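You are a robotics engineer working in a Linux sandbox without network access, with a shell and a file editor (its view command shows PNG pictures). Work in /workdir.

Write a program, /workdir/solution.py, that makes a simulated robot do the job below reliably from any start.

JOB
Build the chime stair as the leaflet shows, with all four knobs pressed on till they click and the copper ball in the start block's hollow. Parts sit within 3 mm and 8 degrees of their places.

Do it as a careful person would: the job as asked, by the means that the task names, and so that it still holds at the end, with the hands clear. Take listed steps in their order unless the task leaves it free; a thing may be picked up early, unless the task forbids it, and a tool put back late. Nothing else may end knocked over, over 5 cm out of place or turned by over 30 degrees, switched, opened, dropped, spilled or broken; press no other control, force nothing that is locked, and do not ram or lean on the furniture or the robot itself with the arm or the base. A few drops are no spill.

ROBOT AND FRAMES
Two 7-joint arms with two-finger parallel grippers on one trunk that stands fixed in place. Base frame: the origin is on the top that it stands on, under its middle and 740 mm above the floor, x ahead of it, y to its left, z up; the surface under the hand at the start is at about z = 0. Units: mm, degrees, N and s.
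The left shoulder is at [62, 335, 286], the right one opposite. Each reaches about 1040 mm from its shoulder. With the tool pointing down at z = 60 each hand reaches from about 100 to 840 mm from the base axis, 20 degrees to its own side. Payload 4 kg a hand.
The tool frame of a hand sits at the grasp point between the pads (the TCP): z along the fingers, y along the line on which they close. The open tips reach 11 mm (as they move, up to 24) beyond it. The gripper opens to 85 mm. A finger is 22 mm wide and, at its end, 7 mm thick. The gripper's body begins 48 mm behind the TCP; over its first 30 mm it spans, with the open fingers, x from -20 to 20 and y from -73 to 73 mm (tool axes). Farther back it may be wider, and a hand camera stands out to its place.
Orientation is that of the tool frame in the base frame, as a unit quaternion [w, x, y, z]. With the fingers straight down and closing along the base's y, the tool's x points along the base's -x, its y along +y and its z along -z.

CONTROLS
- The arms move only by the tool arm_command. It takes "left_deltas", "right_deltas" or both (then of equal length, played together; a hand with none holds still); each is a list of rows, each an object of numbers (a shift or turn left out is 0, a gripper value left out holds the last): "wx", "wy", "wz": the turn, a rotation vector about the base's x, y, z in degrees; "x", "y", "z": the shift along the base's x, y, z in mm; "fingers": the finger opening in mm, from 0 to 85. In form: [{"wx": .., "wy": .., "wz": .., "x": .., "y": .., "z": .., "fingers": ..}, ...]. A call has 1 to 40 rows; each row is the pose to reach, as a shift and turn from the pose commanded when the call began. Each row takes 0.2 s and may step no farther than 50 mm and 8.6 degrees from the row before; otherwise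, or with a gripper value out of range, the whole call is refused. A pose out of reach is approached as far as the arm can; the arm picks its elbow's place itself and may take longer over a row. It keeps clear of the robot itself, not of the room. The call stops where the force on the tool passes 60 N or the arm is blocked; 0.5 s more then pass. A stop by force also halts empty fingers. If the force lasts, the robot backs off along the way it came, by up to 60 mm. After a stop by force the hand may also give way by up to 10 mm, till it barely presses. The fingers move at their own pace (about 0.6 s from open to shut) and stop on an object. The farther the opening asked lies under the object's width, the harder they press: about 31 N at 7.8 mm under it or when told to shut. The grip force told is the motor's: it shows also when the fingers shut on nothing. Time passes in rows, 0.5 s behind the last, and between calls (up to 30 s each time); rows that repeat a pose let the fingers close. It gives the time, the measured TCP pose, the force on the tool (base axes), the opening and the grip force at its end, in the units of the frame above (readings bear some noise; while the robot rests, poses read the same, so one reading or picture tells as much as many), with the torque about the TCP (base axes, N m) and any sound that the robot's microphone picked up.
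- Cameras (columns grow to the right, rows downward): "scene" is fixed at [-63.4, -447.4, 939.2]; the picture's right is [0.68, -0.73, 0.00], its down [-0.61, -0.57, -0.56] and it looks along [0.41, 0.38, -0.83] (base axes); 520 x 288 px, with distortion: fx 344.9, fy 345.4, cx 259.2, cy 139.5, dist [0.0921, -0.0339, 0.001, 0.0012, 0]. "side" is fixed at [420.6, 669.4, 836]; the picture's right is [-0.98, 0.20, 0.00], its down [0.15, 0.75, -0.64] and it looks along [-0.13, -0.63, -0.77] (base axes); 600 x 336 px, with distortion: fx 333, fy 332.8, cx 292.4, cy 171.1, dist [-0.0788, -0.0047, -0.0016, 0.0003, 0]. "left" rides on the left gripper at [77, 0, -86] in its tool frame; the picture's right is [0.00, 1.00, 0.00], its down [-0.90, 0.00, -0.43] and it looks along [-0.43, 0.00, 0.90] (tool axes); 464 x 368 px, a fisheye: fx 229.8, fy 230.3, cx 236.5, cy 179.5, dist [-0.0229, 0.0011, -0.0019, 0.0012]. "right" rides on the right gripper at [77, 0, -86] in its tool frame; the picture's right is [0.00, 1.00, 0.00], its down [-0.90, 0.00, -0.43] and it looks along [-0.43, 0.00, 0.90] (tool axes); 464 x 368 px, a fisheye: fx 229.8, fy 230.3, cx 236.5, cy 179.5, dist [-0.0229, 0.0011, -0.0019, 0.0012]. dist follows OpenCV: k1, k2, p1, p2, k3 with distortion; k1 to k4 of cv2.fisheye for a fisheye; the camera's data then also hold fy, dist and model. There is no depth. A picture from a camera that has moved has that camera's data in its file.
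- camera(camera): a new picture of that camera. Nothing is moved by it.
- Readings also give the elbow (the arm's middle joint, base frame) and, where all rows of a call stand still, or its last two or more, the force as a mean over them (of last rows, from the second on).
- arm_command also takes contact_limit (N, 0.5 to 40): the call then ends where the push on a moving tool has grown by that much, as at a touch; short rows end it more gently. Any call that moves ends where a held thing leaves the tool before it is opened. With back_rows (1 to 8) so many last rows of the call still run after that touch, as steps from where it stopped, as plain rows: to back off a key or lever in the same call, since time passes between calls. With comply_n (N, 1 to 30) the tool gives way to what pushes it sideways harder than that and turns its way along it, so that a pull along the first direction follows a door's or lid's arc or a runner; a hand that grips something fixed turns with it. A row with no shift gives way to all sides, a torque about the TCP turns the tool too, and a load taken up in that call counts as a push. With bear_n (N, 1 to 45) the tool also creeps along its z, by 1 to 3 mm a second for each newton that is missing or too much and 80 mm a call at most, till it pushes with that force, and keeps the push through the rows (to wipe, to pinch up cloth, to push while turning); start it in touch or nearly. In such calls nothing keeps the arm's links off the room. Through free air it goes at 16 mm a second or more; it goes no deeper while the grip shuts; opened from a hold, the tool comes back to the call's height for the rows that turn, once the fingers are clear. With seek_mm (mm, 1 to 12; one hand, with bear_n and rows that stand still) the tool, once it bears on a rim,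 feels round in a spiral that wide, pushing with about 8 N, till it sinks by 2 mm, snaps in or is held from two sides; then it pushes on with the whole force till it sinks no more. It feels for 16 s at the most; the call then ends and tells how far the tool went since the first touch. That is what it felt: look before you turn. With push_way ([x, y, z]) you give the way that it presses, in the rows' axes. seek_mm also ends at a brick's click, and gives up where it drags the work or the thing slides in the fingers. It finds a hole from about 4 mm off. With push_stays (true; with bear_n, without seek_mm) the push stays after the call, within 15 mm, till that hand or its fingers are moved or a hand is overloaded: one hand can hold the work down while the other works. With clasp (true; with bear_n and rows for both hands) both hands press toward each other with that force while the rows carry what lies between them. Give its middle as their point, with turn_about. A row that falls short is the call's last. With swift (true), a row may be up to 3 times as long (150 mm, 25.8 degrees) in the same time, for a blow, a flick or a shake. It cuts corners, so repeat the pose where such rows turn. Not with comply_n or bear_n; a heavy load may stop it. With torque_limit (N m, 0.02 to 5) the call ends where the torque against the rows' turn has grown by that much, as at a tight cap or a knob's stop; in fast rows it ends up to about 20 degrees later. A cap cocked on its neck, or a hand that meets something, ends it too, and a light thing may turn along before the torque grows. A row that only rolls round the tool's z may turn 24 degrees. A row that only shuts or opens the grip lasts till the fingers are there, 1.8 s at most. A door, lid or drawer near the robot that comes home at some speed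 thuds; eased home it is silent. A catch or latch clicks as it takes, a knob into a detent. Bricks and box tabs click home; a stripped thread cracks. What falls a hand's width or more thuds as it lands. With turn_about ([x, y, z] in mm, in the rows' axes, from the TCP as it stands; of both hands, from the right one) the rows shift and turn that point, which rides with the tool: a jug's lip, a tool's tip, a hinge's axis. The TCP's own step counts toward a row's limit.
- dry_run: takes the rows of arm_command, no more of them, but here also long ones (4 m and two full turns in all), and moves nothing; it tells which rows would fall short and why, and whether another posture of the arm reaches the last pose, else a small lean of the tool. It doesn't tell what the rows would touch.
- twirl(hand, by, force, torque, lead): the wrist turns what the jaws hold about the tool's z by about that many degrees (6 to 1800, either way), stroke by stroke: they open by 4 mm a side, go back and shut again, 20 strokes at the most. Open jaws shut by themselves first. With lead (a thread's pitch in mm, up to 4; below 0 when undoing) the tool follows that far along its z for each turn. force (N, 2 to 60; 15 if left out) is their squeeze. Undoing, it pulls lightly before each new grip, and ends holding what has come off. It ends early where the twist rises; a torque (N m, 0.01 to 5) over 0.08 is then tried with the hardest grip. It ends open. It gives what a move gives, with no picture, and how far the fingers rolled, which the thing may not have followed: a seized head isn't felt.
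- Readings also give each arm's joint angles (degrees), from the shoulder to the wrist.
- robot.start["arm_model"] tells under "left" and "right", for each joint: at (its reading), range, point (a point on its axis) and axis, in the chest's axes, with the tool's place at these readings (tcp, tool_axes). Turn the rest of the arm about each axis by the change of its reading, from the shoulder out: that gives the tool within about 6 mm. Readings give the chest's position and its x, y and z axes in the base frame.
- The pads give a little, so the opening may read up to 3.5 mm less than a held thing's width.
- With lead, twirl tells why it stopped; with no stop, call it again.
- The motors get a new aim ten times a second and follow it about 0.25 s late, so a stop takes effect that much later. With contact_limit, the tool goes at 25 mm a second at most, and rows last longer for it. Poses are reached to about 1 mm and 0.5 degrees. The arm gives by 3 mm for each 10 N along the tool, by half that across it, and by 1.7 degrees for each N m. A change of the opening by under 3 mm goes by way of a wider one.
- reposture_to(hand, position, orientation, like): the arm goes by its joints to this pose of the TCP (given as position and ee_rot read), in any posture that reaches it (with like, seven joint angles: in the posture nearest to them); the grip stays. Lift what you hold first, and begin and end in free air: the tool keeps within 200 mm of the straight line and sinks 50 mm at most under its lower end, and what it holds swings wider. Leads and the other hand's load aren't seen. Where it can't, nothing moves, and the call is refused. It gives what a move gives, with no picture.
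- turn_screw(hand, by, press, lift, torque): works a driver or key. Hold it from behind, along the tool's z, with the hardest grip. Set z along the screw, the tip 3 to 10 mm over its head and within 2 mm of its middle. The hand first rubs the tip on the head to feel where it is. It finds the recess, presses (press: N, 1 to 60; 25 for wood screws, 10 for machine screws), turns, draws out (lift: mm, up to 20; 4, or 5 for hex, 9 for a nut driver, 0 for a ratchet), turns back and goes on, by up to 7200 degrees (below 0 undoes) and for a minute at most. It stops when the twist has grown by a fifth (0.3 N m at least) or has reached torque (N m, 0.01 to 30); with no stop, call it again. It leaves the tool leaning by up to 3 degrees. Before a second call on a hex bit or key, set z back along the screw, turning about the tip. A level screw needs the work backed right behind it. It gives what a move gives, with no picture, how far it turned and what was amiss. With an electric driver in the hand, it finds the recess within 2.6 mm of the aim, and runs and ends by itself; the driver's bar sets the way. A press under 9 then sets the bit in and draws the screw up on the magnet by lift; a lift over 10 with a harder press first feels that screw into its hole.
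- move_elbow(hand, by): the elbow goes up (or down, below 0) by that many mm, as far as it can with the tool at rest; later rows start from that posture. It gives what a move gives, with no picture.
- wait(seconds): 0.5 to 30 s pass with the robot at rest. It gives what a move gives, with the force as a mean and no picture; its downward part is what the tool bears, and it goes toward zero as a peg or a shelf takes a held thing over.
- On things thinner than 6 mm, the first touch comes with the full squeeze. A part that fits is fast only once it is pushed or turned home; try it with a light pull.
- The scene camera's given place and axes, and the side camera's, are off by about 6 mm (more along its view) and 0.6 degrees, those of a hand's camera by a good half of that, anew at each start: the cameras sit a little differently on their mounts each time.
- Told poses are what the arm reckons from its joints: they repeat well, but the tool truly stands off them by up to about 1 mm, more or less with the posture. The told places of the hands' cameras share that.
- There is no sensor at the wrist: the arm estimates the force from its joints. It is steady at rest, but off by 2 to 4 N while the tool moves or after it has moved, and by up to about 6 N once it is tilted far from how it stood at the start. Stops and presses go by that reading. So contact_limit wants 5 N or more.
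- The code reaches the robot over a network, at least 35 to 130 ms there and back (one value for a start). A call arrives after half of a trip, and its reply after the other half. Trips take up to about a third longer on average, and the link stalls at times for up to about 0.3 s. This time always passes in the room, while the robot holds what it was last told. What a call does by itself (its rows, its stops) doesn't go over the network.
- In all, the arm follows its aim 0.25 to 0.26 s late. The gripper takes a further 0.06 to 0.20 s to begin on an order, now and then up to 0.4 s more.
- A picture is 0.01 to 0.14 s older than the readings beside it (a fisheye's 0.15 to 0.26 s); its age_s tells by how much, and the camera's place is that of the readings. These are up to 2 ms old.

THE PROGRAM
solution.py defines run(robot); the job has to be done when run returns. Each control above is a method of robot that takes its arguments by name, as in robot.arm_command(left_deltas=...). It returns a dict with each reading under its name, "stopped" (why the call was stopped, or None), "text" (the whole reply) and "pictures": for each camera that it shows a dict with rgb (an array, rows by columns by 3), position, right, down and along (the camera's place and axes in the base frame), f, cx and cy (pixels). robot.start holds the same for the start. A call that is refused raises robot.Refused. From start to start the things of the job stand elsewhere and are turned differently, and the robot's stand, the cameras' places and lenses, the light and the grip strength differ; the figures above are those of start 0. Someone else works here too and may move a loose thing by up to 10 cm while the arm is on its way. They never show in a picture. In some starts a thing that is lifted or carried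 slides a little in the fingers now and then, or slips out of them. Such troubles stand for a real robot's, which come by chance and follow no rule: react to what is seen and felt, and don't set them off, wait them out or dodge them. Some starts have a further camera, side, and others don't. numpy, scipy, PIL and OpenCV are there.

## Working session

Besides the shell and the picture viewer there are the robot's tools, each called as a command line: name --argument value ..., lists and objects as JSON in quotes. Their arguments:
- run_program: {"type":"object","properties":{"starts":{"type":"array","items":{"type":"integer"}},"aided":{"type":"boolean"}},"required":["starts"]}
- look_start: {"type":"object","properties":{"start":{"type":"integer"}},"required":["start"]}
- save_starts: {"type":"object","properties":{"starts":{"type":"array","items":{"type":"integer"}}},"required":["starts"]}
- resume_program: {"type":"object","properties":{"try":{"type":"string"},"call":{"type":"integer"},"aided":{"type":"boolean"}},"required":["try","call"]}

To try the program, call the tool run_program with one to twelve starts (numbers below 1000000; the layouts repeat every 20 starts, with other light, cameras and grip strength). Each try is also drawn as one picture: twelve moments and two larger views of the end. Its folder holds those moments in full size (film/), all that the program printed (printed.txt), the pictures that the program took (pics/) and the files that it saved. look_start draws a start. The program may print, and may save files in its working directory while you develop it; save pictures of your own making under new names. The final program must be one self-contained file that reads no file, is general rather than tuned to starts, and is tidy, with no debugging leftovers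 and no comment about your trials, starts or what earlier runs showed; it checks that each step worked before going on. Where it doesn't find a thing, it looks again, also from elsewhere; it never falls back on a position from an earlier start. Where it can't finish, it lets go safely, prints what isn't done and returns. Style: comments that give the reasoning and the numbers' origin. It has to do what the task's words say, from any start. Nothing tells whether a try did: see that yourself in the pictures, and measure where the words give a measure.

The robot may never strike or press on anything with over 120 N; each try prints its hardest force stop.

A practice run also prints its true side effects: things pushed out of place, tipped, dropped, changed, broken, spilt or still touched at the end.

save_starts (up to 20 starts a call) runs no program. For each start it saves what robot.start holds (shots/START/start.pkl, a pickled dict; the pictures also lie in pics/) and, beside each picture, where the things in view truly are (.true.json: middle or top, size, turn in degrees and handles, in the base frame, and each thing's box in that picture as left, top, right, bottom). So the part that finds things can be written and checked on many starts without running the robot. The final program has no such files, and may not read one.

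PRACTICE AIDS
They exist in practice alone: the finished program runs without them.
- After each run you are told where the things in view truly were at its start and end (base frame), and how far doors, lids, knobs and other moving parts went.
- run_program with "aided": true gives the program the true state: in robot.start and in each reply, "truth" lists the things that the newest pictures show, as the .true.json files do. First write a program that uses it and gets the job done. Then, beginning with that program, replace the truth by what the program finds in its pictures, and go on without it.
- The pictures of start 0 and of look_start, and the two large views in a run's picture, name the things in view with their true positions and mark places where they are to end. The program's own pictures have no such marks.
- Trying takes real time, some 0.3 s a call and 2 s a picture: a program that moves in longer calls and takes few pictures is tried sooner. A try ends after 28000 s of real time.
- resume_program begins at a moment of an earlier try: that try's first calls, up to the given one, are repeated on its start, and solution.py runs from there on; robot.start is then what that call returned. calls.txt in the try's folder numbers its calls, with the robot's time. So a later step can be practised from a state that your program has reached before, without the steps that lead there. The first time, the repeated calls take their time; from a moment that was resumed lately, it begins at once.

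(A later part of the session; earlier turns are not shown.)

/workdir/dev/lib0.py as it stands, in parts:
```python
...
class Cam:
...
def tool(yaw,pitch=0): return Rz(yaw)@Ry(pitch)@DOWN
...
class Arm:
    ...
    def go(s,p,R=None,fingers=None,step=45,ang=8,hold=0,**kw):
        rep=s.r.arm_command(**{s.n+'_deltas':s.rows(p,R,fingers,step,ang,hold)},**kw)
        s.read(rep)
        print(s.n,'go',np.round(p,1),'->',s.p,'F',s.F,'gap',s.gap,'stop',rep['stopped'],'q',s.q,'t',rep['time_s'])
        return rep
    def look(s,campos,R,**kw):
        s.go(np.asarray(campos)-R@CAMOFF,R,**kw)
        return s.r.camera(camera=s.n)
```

```bash
cd /workdir; ls runs/002_start0 runs/002_start0/*/ | head -100; head -20 runs/002_start0/calls.txt; cat runs/002_start0/pics/*left.json | head -3
```

```text
runs/002_start0:
calls.txt
film
film.png
pics
printed.txt
solution.py

runs/002_start0/film/:
00_0s.png
01_6s.png
02_6s.png
03_11s.png
04_11s.png
05_16s.png
06_16s.png
07_23s.png
08_23s.png
09_30s.png
10_30s.png
11_35s.png

runs/002_start0/pics/:
000_left.json
000_left.png
000_right.json
000_right.png
000_scene.json
000_scene.png
000_side.json
000_side.png
005_left.json
005_left.png
007_left.json
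007_left.png
009_left.json
009_left.png
012_left.json
012_left.png
014_left.json
014_left.png
016_left.json
016_left.png
019_left.json
019_left.png
021_left.json
021_left.png
023_left.json
023_left.png
025_left.json
025_left.png
029_left.json
029_left.png
031_left.json
031_left.png
033_left.json
033_left.png
036_left.json
036_left.png
038_left.json
038_left.png
040_left.json
040_left.png
042_left.json
042_left.png
1 2.1 s arm_command
2 3.6 s arm_command
3 5.6 s arm_command
4 5.7 s camera
5 6.8 s arm_command
6 6.9 s camera
7 8.8 s arm_command
8 8.9 s camera
9 10.8 s arm_command
10 10.8 s camera
11 12.8 s arm_command
12 12.8 s camera
13 14.2 s arm_command
14 14.2 s camera
15 16.1 s arm_command
16 16.3 s camera
17 17.6 s arm_command
18 17.6 s camera
19 19.4 s arm_command
20 19.4 s camera
{"position": [464.2, 50.3, 401.4], "right": [-0.0017, 1.0, 0.0003], "down": [0.9022, 0.0015, 0.4313], "along": [0.4313, 0.001, -0.9022], "f": 229.8, "cx": 236.5, "cy": 179.5, "fy": 230.3, "dist": [-0.0229, 0.0011, -0.0019, 0.0012], "model": "fisheye", "age_s": 0.183}{"position": [534.2, 149.2, 287.5], "right": [-0.0012, 1.0, -0.0023], "down": [0.5063, 0.0026, 0.8624], "along": [0.8624, -0.0001, -0.5063], "f": 229.8, "cx": 236.5, "cy": 179.5, "fy": 230.3, "dist": [-0.0229, 0.0011, -0.0019, 0.0012], "model": "fisheye", "age_s": 0.16}{"position": [533.9, 48.0, 285.9], "right": [-0.0012, 1.0, 0.0048], "down": [0.4986, -0.0036, 0.8668], "along": [0.8668, 0.0034, -0.4986], "f": 229.8, "cx": 236.5, "cy": 179.5, "fy": 230.3, "dist": [-0.0229, 0.0011, -0.0019, 0.0012], "model": "fisheye", "age_s": 0.185}{"position": [534.0, -49.6, 286.0], "right": [-0.0008, 1.0, -0.0035], "down": [0.4955, 0.0034, 0.8686], "along": [0.8686, -0.0011, -0.4955], "f": 229.8, "cx": 236.5, "cy": 179.5, "fy": 230.3, "dist":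 [-0.0229, 0.0011, -0.0019, 0.0012], "model": "fisheye", "age_s": 0.156}{"position": [533.8, -152.9, 288.3], "right": [-0.001, 1.0, 0.0019], "down": [0.5037, -0.0011, 0.8639], "along": [0.8639, 0.0019, -0.5037], "f": 229.8, "cx": 236.5, "cy": 179.5, "fy": 230.3, "dist": [-0.0229, 0.0011, -0.0019, 0.0012], "model": "fisheye", "age_s": 0.184}{"position": [490.0, -151.9, 211.2], "right": [-0.0009, 1.0, 0.0004], "down": [0.4947, 0.0001, 0.8691], "along": [0.8691, 0.0011, -0.4947], "f": 229.8, "cx": 236.5, "cy": 179.5, "fy": 230.3, "dist": [-0.0229, 0.0011, -0.0019, 0.0012], "model": "fisheye", "age_s": 0.155}{"position": [491.8, -50.6, 213.4], "right": [0.0019, 1.0, 0.0009], "down": [0.5025, -0.0017, 0.8646], "along": [0.8646, -0.0011, -0.5025], "f": 229.8, "cx": 236.5, "cy": 179.5, "fy": 230.3, "dist": [-0.0229, 0.0011, -0.0019, 0.0012], "model": "fisheye", "age_s": 0.162}{"position": [491.1, 48.6, 213.1], "right": [0.0007, 1.0, 0.0013], "down": [0.5028, -0.0015, 0.8644], "along": [0.8644, -0.0, -0.5028], "f": 229.8, "cx": 236.5, "cy": 179.5, "fy": 230.3, "dist": [-0.0229, 0.0011, -0.0019, 0.0012], "model": "fisheye", "age_s": 0.18}{"position": [491.5, 148.0, 212.3], "right": [-0.0045, 1.0, -0.0019], "down": [0.4975, 0.0038, 0.8674], "along": [0.8674, 0.0029, -0.4975], "f": 229.8, "cx": 236.5, "cy": 179.5, "fy": 230.3, "dist": [-0.0229, 0.0011, -0.0019, 0.0012], "model": "fisheye", "age_s": 0.177}{"position": [458.7, 99.3, 156.9], "right": [-0.0032, 1.0, 0.0022], "down": [0.4969, -0.0003, 0.8679], "along": [0.8679, 0.0039, -0.4969], "f": 229.8, "cx": 236.5, "cy": 179.5, "fy": 230.3, "dist": [-0.0229, 0.0011, -0.0019, 0.0012], "model": "fisheye", "age_s": 0.173}{"position": [458.3, -101.3, 157.1], "right": [0.0029, 1.0, 0.0047], "down": [0.5015, -0.0056, 0.8652], "along": [0.8652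, -0.0001, -0.5015], "f": 229.8, "cx": 236.5, "cy": 179.5, "fy": 230.3, "dist": [-0.0229, 0.0011, -0.0019, 0.0012], "model": "fisheye", "age_s": 0.185}{"position": [250.0, -7.5, 259.3], "right": [-0.0008, 1.0, 0.0003], "down": [0.9037, 0.0005, 0.428], "along": [0.428, 0.0006, -0.9037], "f": 229.8, "cx": 236.5, "cy": 179.5, "fy": 230.3, "dist": [-0.0229, 0.0011, -0.0019, 0.0012], "model": "fisheye", "age_s": 0.178}{"position": [290.7, 68.2, 189.5], "right": [-0.0092, 1.0, 0.0022], "down": [0.9037, 0.0074, 0.428], "along": [0.428, 0.0059, -0.9037], "f": 229.8, "cx": 236.5, "cy": 179.5, "fy": 230.3, "dist": [-0.0229, 0.0011, -0.0019, 0.0012], "model": "fisheye", "age_s": 0.175}{"position": [290.0, -91.8, 189.5], "right": [-0.0018, 1.0, 0.0022], "down": [0.9031, 0.0007, 0.4293], "along": [0.4293, 0.0028, -0.9031], "f": 229.8, "cx": 236.5, "cy": 179.5, "fy": 230.3, "dist": [-0.0229, 0.0011, -0.0019, 0.0012], "model": "fisheye", "age_s": 0.182}{"position": [379.7, 298.1, 250.0], "right": [0.0016, 1.0, -0.0], "down": [0.9017, -0.0015, 0.4324], "along": [0.4324, -0.0007, -0.9017], "f": 229.8, "cx": 236.5, "cy": 179.5, "fy": 230.3, "dist": [-0.0229, 0.0011, -0.0019, 0.0012], "model": "fisheye", "age_s": 0.18}{"position": [369.7, 259.1, 199.3], "right": [0.0008, 1.0, 0.0], "down": [0.902, -0.0007, 0.4318], "along": [0.4318, -0.0003, -0.902], "f": 229.8, "cx": 236.5, "cy": 179.5, "fy": 230.3, "dist": [-0.0229, 0.0011, -0.0019, 0.0012], "model": "fisheye", "age_s": 0.154}{"position": [240.3, 219.1, 179.9], "right": [0.0008, 1.0, 0.0001], "down": [0.9015, -0.0007, 0.4329], "along": [0.4329, -0.0003, -0.9015], "f": 229.8, "cx": 236.5, "cy": 179.5, "fy": 230.3, "dist": [-0.0229, 0.0011, -0.0019, 0.0012], "model": "fisheye", "age_s": 0.161}{"position": [240.3, 379.0, 179.1], "right": [-0.0049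, 1.0, -0.0034], "down": [0.9044, 0.0058, 0.4266], "along": [0.4267, -0.001, -0.9044], "f": 229.8, "cx": 236.5, "cy": 179.5, "fy": 230.3, "dist": [-0.0229, 0.0011, -0.0019, 0.0012], "model": "fisheye", "age_s": 0.171}
```

```bash
cd /workdir; cat > dev/util.py <<'E'
import sys,glob,json; sys.path.insert(0,'/workdir/dev')
from lib0 import *
from PIL import Image
def loadpic(f):
    d=json.load(open(f[:-4]+'.json')); d['rgb']=np.array(Image.open(f).convert('RGB')); return d
def load(run,cam=None):
    fs=sorted(glob.glob(f'/workdir/runs/{run}*/pics/*.png'))
    fs=[f for f in fs if (cam is None or f.endswith(cam+'.png')) and not f.split('/')[-1].startswith('000_')]
    return [Cam(loadpic(f)) for f in fs]
def save(a,name,k=1):
    im=Image.fromarray(np.clip(a,0,255).astype(np.uint8))
    if k!=1: im=im.resize((int(im.width*k),int(im.height*k)),Image.LANCZOS)
    im.save('/workdir/pics/'+name+'.png')
def mont(ims,cols):
    H=max(i.shape[0] for i in ims); W=max(i.shape[1] for i in ims); rows=(len(ims)+cols-1)//cols
    M=np.zeros((H*rows,W*cols,3),np.uint8)
    for k,i in enumerate(ims):
        if i.ndim==2: i=np.dstack([i]*3)
        M[(k//cols)*H:(k//cols)*H+i.shape[0],(k%cols)*W:(k%cols)*W+i.shape[1]]=np.clip(i,0,255)
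    return M
E
python3 - <<'E'
import sys; sys.path.insert(0,'/workdir/dev')
from util import *
C=load('002')
save(mont([c.rgb[::-1,::-1][120:368,80:384] for c in C[:4]],2),'l1',3)
save(mont([c.rgb[::-1,::-1][120:368,80:384] for c in C[4:8]],2),'l2',3)
save(mont([c.rgb[::-1,::-1][120:368,60:404] for c in C[8:10]],2),'l3',2.7)
E
```

```text
(no output)
```

View /workdir/pics/l1.png

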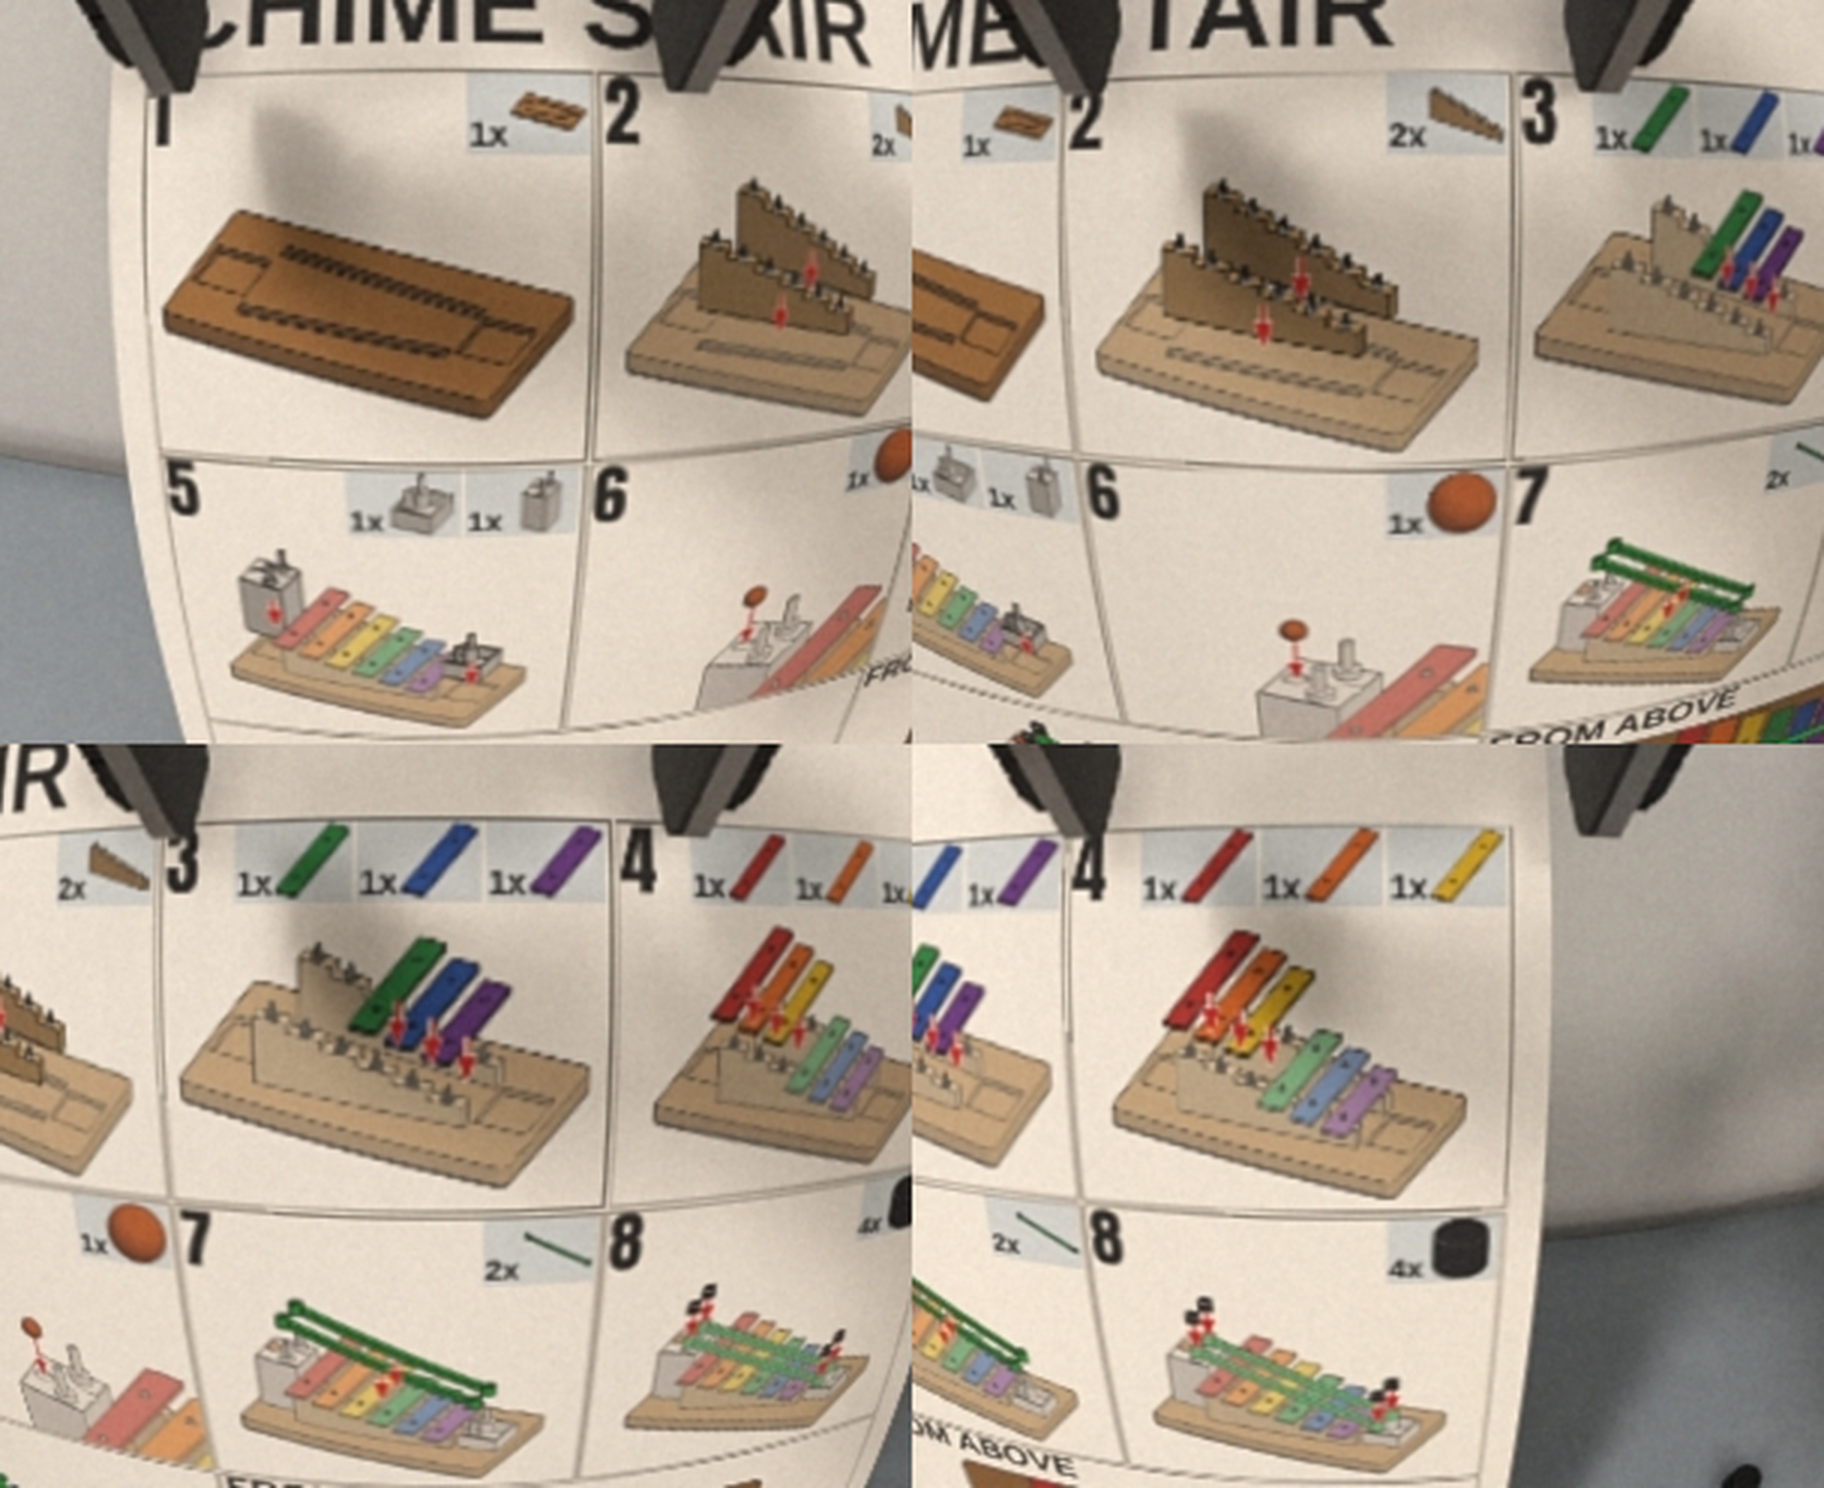

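View /workdir/pics/l3.png

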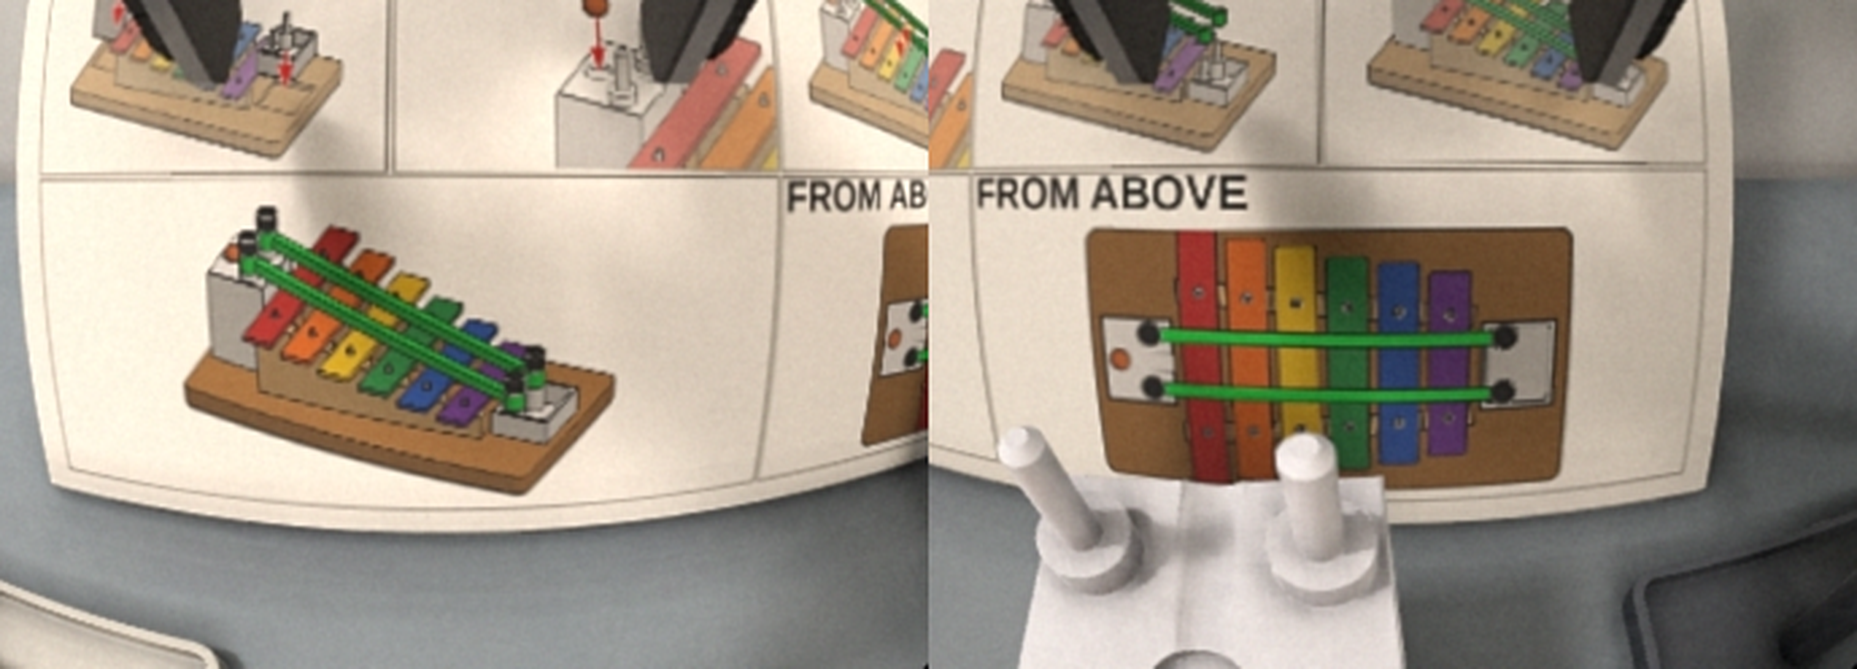

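```bash
cd /workdir; python3 - <<'E'
import sys; sys.path.insert(0,'/workdir/dev')
from util import *
C=load('002')
save(mont([c.rgb[:260] for c in C[10:14]],2),'p1',2)
save(mont([c.rgb[:260] for c in C[14:]],2),'p2',2)
E
```

```text
(no output)
```

View /workdir/pics/p1.png

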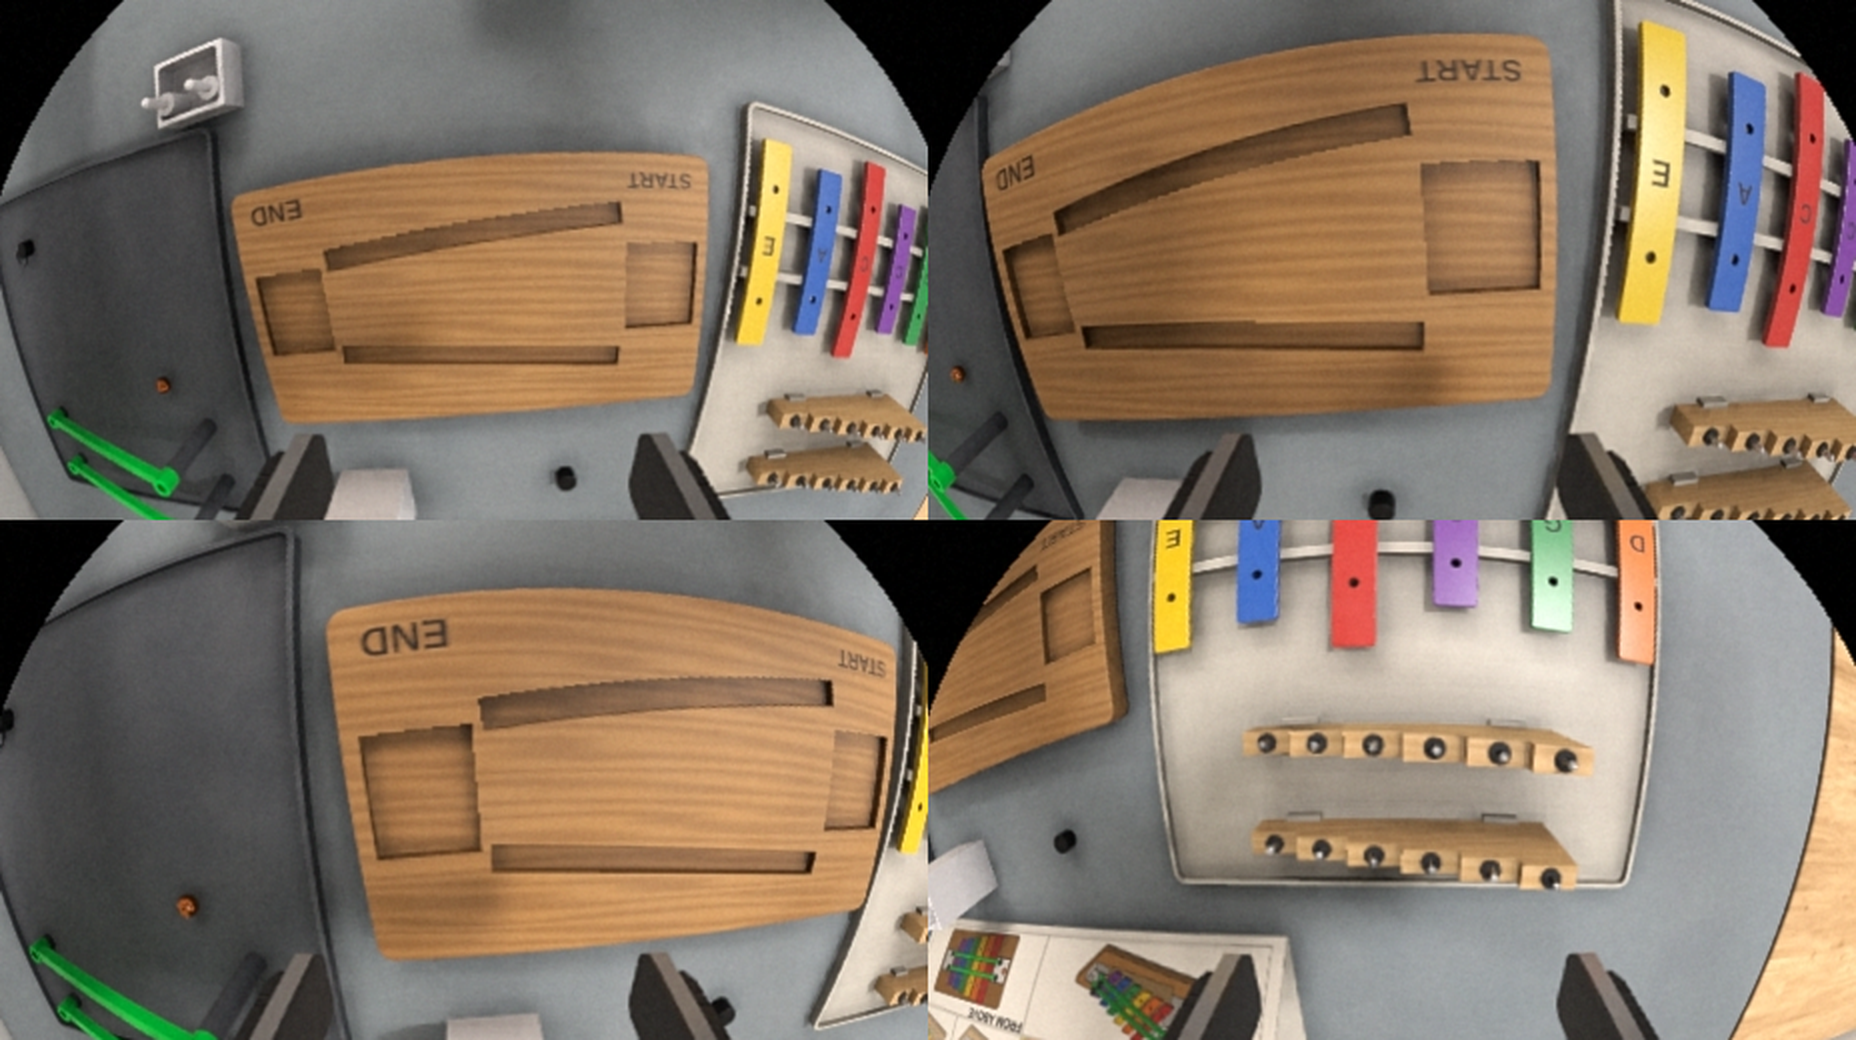

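View /workdir/pics/p2.png

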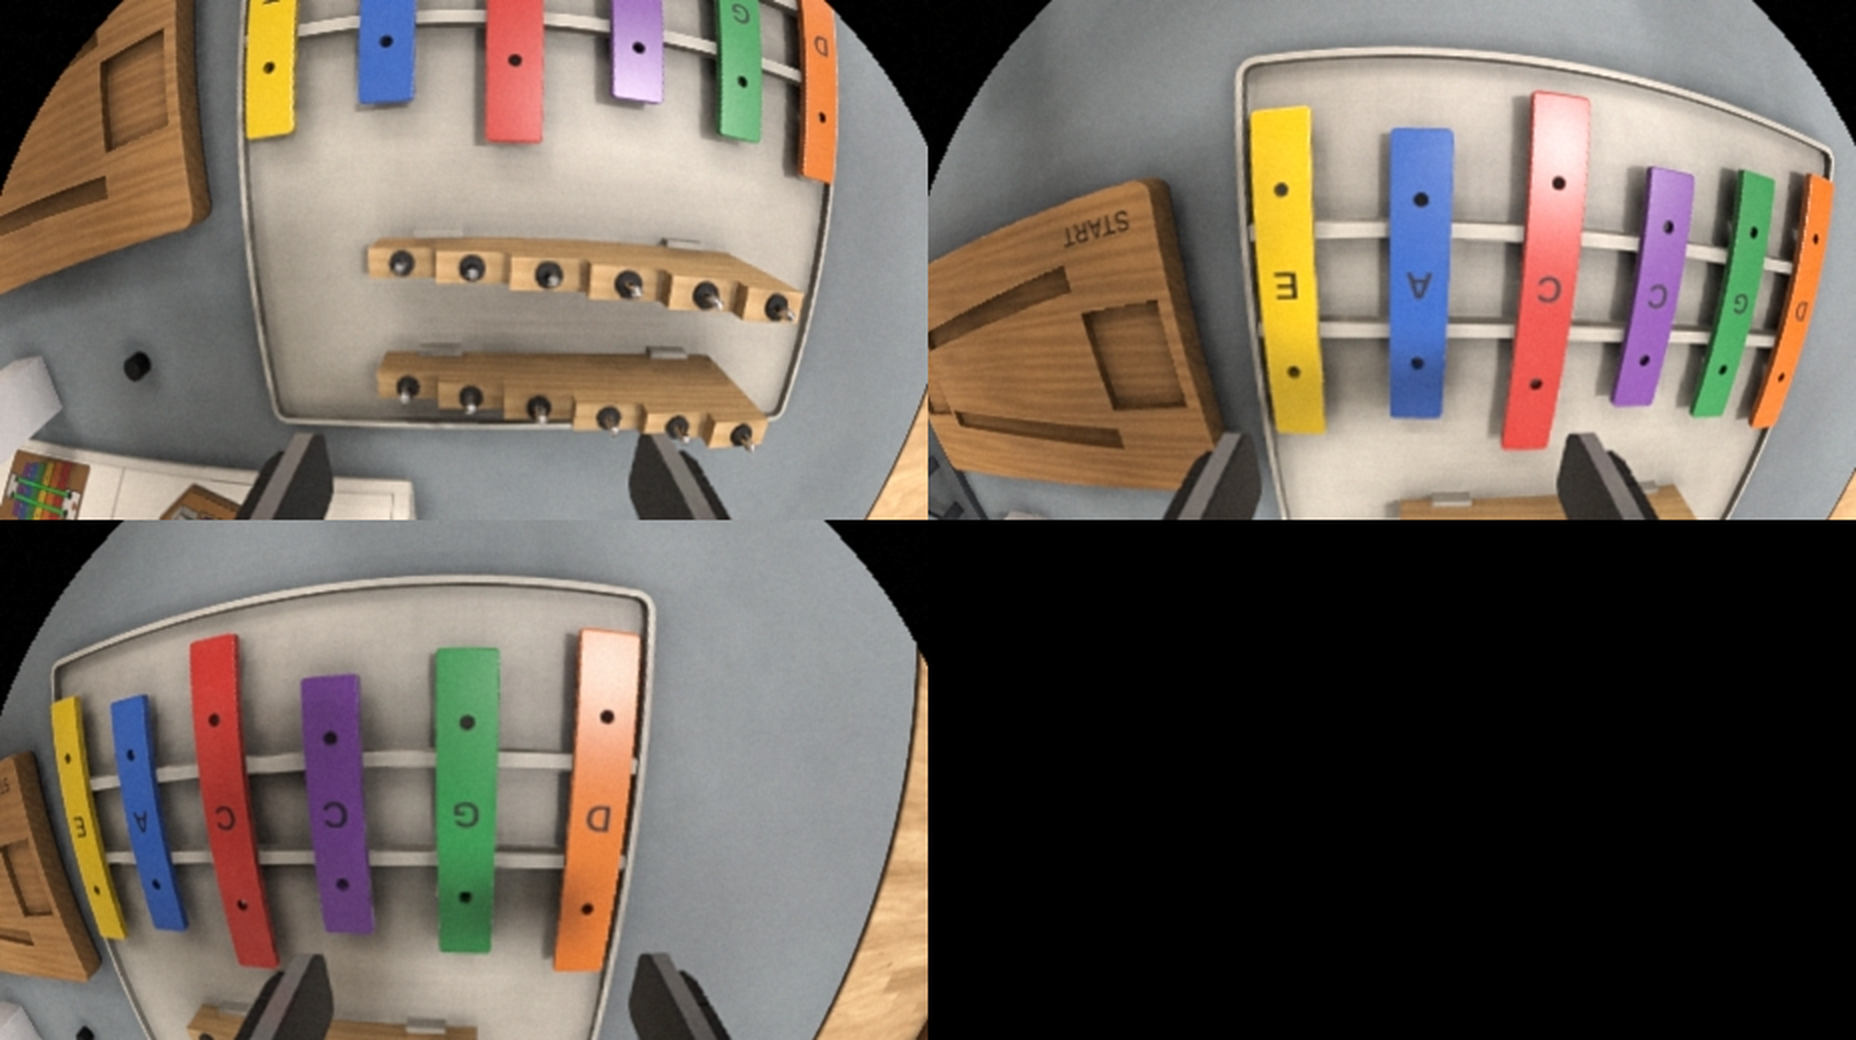

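View /workdir/runs/002_start0/film.png

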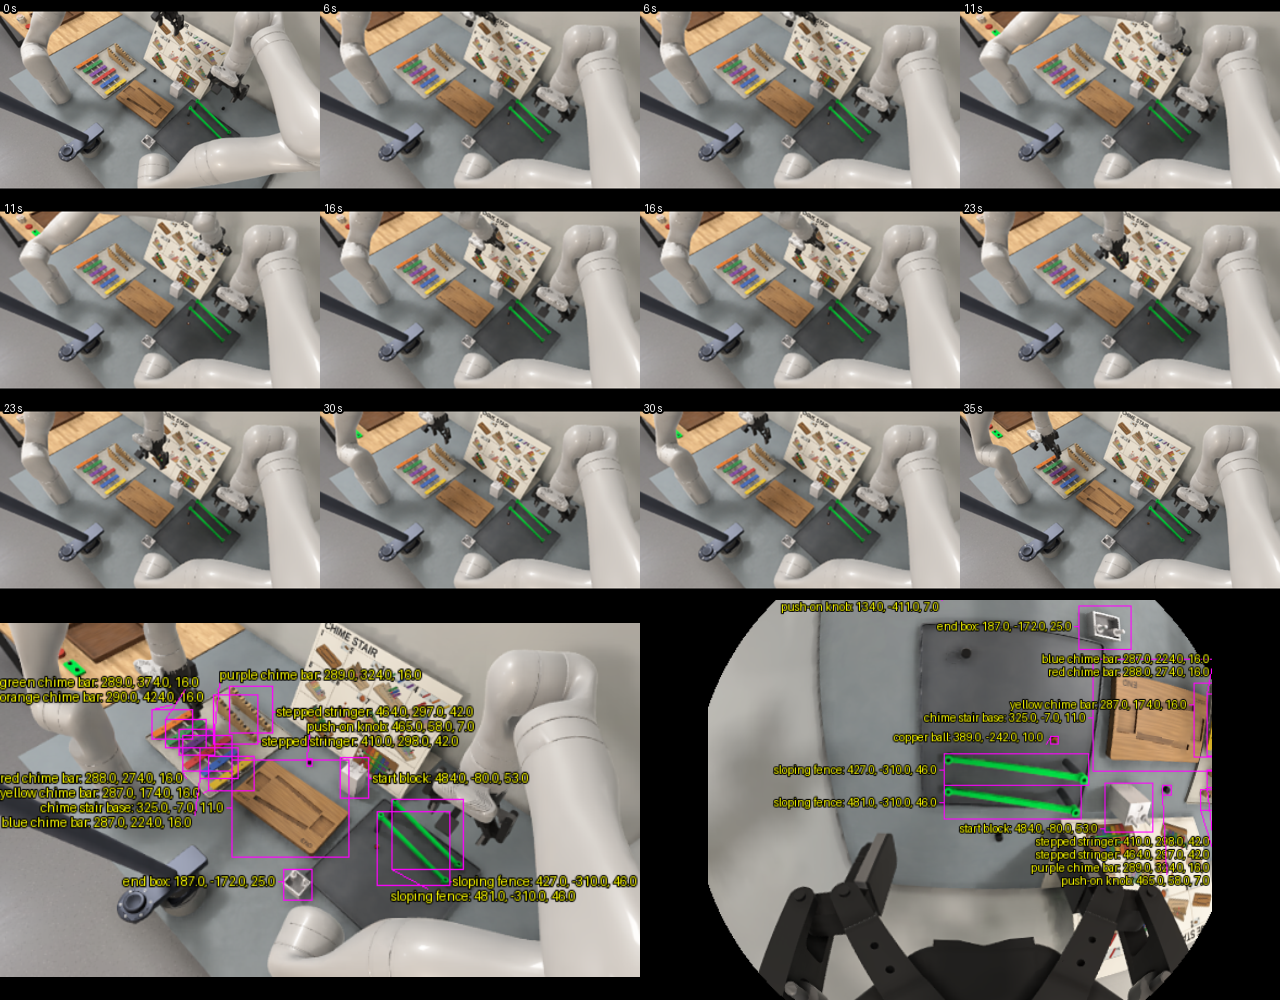

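```bash
cd /workdir && cat dev/lib0.py > solution.py && cat >> solution.py <<'E'

def aim(A,target,yaw,pitch,dist,up=12):
    """camera at dist from target, which is seen 'up' degrees above the picture's middle"""
    R=tool(yaw,pitch); a=math.radians(25.5-up)
    d=R@np.array([-math.sin(a),0,math.cos(a)])
    return A.look(np.array(target)-d*dist,R)

def run(robot):
    global print
    import builtins
    print=lambda *a: None
    L=Arm(robot,'left'); R=Arm(robot,'right')
    R.go([350,-420,300])
    L.go([400,50,300])
    for yaw,pitch,dist in ((0,0,230),(45,0,200),(90,0,200),(135,0,220),(90,-20,200),(0,-25,200),(-20,15,240)):
        aim(L,[325,-7,22],yaw,pitch,dist)
    L.go([400,250,230],tool(0))
    aim(L,[410,298,55],0,-35,130)
    aim(L,[410,350,65],0,-45,95)
    aim(L,[410,250,45],0,-35,105)
    L.go([420,300,200],tool(0))
    aim(L,[437,298,60],90,0,150)
    aim(L,[437,298,60],45,0,150)
    aim(L,[410,298,60],0,0,140,25)
    L.go([350,300,200],tool(0))
    aim(L,[288,250,18],0,0,125,20)
    aim(L,[288,350,18],0,0,125,20)
    aim(L,[288,250,18],60,0,135,20)
    L.go([350,380,300],tool(0))
    R.go([400,-200,260])
    for yaw,pitch,dist in ((0,0,230),(-45,0,200),(-90,0,200),(-135,0,220),(-90,-20,200),(0,-25,200),(20,15,240)):
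        aim(R,[325,-7,22],yaw,pitch,dist)
    R.go([400,-100,230],tool(0))
    aim(R,[484,-80,95],0,0,110,22)
    aim(R,[484,-80,90],0,-40,110,15)
    aim(R,[484,-80,90],-45,-30,110,15)
    aim(R,[484,-80,90],-90,-30,110,15)
    aim(R,[484,-80,90],-90,0,110,20)
    R.go([300,-170,200],tool(-90))
    aim(R,[187,-172,30],-90,0,115,20)
    aim(R,[187,-172,30],-90,-30,105,15)
    aim(R,[187,-172,30],-135,-25,105,15)
    R.go([300,-200,200],tool(-90))
    aim(R,[187,-172,30],0,0,125,20)
    R.go([400,-250,200],tool(0))
    aim(R,[427,-310,45],0,-35,150,15)
    aim(R,[427,-212,72],0,-40,85,15)
    aim(R,[427,-408,20],0,-30,100,15)
    R.go([450,-300,200],tool(0))
    aim(R,[427,-212,72],0,0,110,25)
    aim(R,[427,-408,20],0,0,120,25)
    aim(R,[454,-310,45],-90,0,190,15)
    R.go([400,-250,200],tool(0))
    aim(R,[389,-242,10],0,0,190,25)
    R.go([400,0,200],tool(0))
    aim(R,[465,58,7],0,-25,110,15)
    R.go([400,-100,250],tool(0))
    builtins.print(R.rep['text'])
E
```

```text
(no output)
```

run_program --starts '[0]'

```text
start 0: the program ran to its end; ended at 105 s after 95 calls; force stops 0; side effects: none; picture: runs/003_start0/film.png
truly, at the start (base frame, mm): chime stair base middle [325.0, -7.0, 11.0], turned -85.0 degrees; stepped stringer middle [410.0, 298.0, 42.0], turned -91.0 degrees; stepped stringer middle [464.0, 297.0, 42.0], turned -91.0 degrees; start block middle [484.0, -80.0, 53.0], turned 5.0 degrees; end box middle [187.0, -172.0, 25.0], turned -176.0 degrees; red chime bar middle [288.0, 274.0, 16.0], turned -91.0 degrees; orange chime bar middle [290.0, 424.0, 16.0], turned -91.0 degrees; yellow chime bar middle [287.0, 174.0, 16.0], turned -91.0 degrees; green chime bar middle [289.0, 374.0, 16.0], turned -91.0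 degrees; blue chime bar middle [287.0, 224.0, 16.0], turned -91.0 degrees; purple chime bar middle [289.0, 324.0, 16.0], turned -91.0 degrees; copper ball middle [389.0, -242.0, 10.0], turned 158.0 degrees; sloping fence middle [427.0, -310.0, 46.0], turned -90.0 degrees; sloping fence middle [481.0, -310.0, 46.0], turned -90.0 degrees; push-on knob middle [134.0, -411.0, 7.0], turned -176.0 degrees; push-on knob middle [465.0, 58.0, 7.0], turned -57.0 degrees
truly, at the end (base frame, mm): chime stair base middle [325.0, -7.0, 11.0], turned -85.0 degrees; stepped stringer middle [410.0, 298.0, 42.0], turned -91.0 degrees; stepped stringer middle [464.0, 297.0, 42.0], turned -91.0 degrees; start block middle [484.0, -80.0, 53.0], turned 5.0 degrees; end box middle [169.0, -117.0, 25.0], turned -175.0 degrees; red chime bar middle [288.0, 274.0, 16.0], turned -91.0 degrees; orange chime bar middle [290.0, 424.0, 16.0], turned -91.0 degrees; yellow chime bar middle [287.0, 174.0, 16.0], turned -91.0 degrees; green chime bar middle [289.0, 374.0, 16.0], turned -91.0 degrees; blue chime bar middle [287.0, 224.0, 16.0], turned -91.0 degrees; purple chime bar middle [289.0, 324.0, 16.0], turned -91.0 degrees; copper ball middle [389.0, -242.0, 10.0], turned 158.0 degrees; sloping fence middle [427.0, -310.0, 46.0], turned -90.0 degrees; sloping fence middle [481.0, -310.0, 46.0], turned -90.0 degrees; push-on knob middle [134.0, -411.0, 7.0], turned -176.0 degrees; push-on knob middle [465.0, 58.0, 7.0], turned -57.0 degrees
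time_s: 105.0
left_position: [350.0, 378.9, 299.7]
left_ee_rot: [-0.003, 0.001, 1.0, 0.0]
left_contact_force: [0.1, -1.5, 0.1]
left_moment: [0.16, 0.04, -0.12]
left_finger_gap: 85.2
left_gripper_force: 0.0
left_joint angles: [-65.5, 52.5, -118.7, 107.1, 44.8, 100.9, 124.0]
left_elbow: [183.0, 636.9, 546.8]
right_position: [400.3, -100.5, 251.4]
right_ee_rot: [0.003, 0.0, 1.0, 0.0]
right_contact_force: [-0.8, -0.6, -0.9]
right_moment: [0.1, 0.03, -0.15]
right_finger_gap: 85.2
right_gripper_force: 0.1
right_joint angles: [-12.5, 52.8, -96.7, 95.6, 52.7, 91.9, 94.0]
right_elbow: [380.9, -414.1, 544.9]
right joints allow a turn about the tool's z of: [320.0, -90.0]
chest position: [-0.1, -0.2, 285.9]
chest axes: [[1.0, 0.0, 0.0], [0.0, 1.0, 0.0], [0.0, 0.0, 1.0]]
hardest press of base, trunk or arm so far: 110 N
stops so far: 6
```

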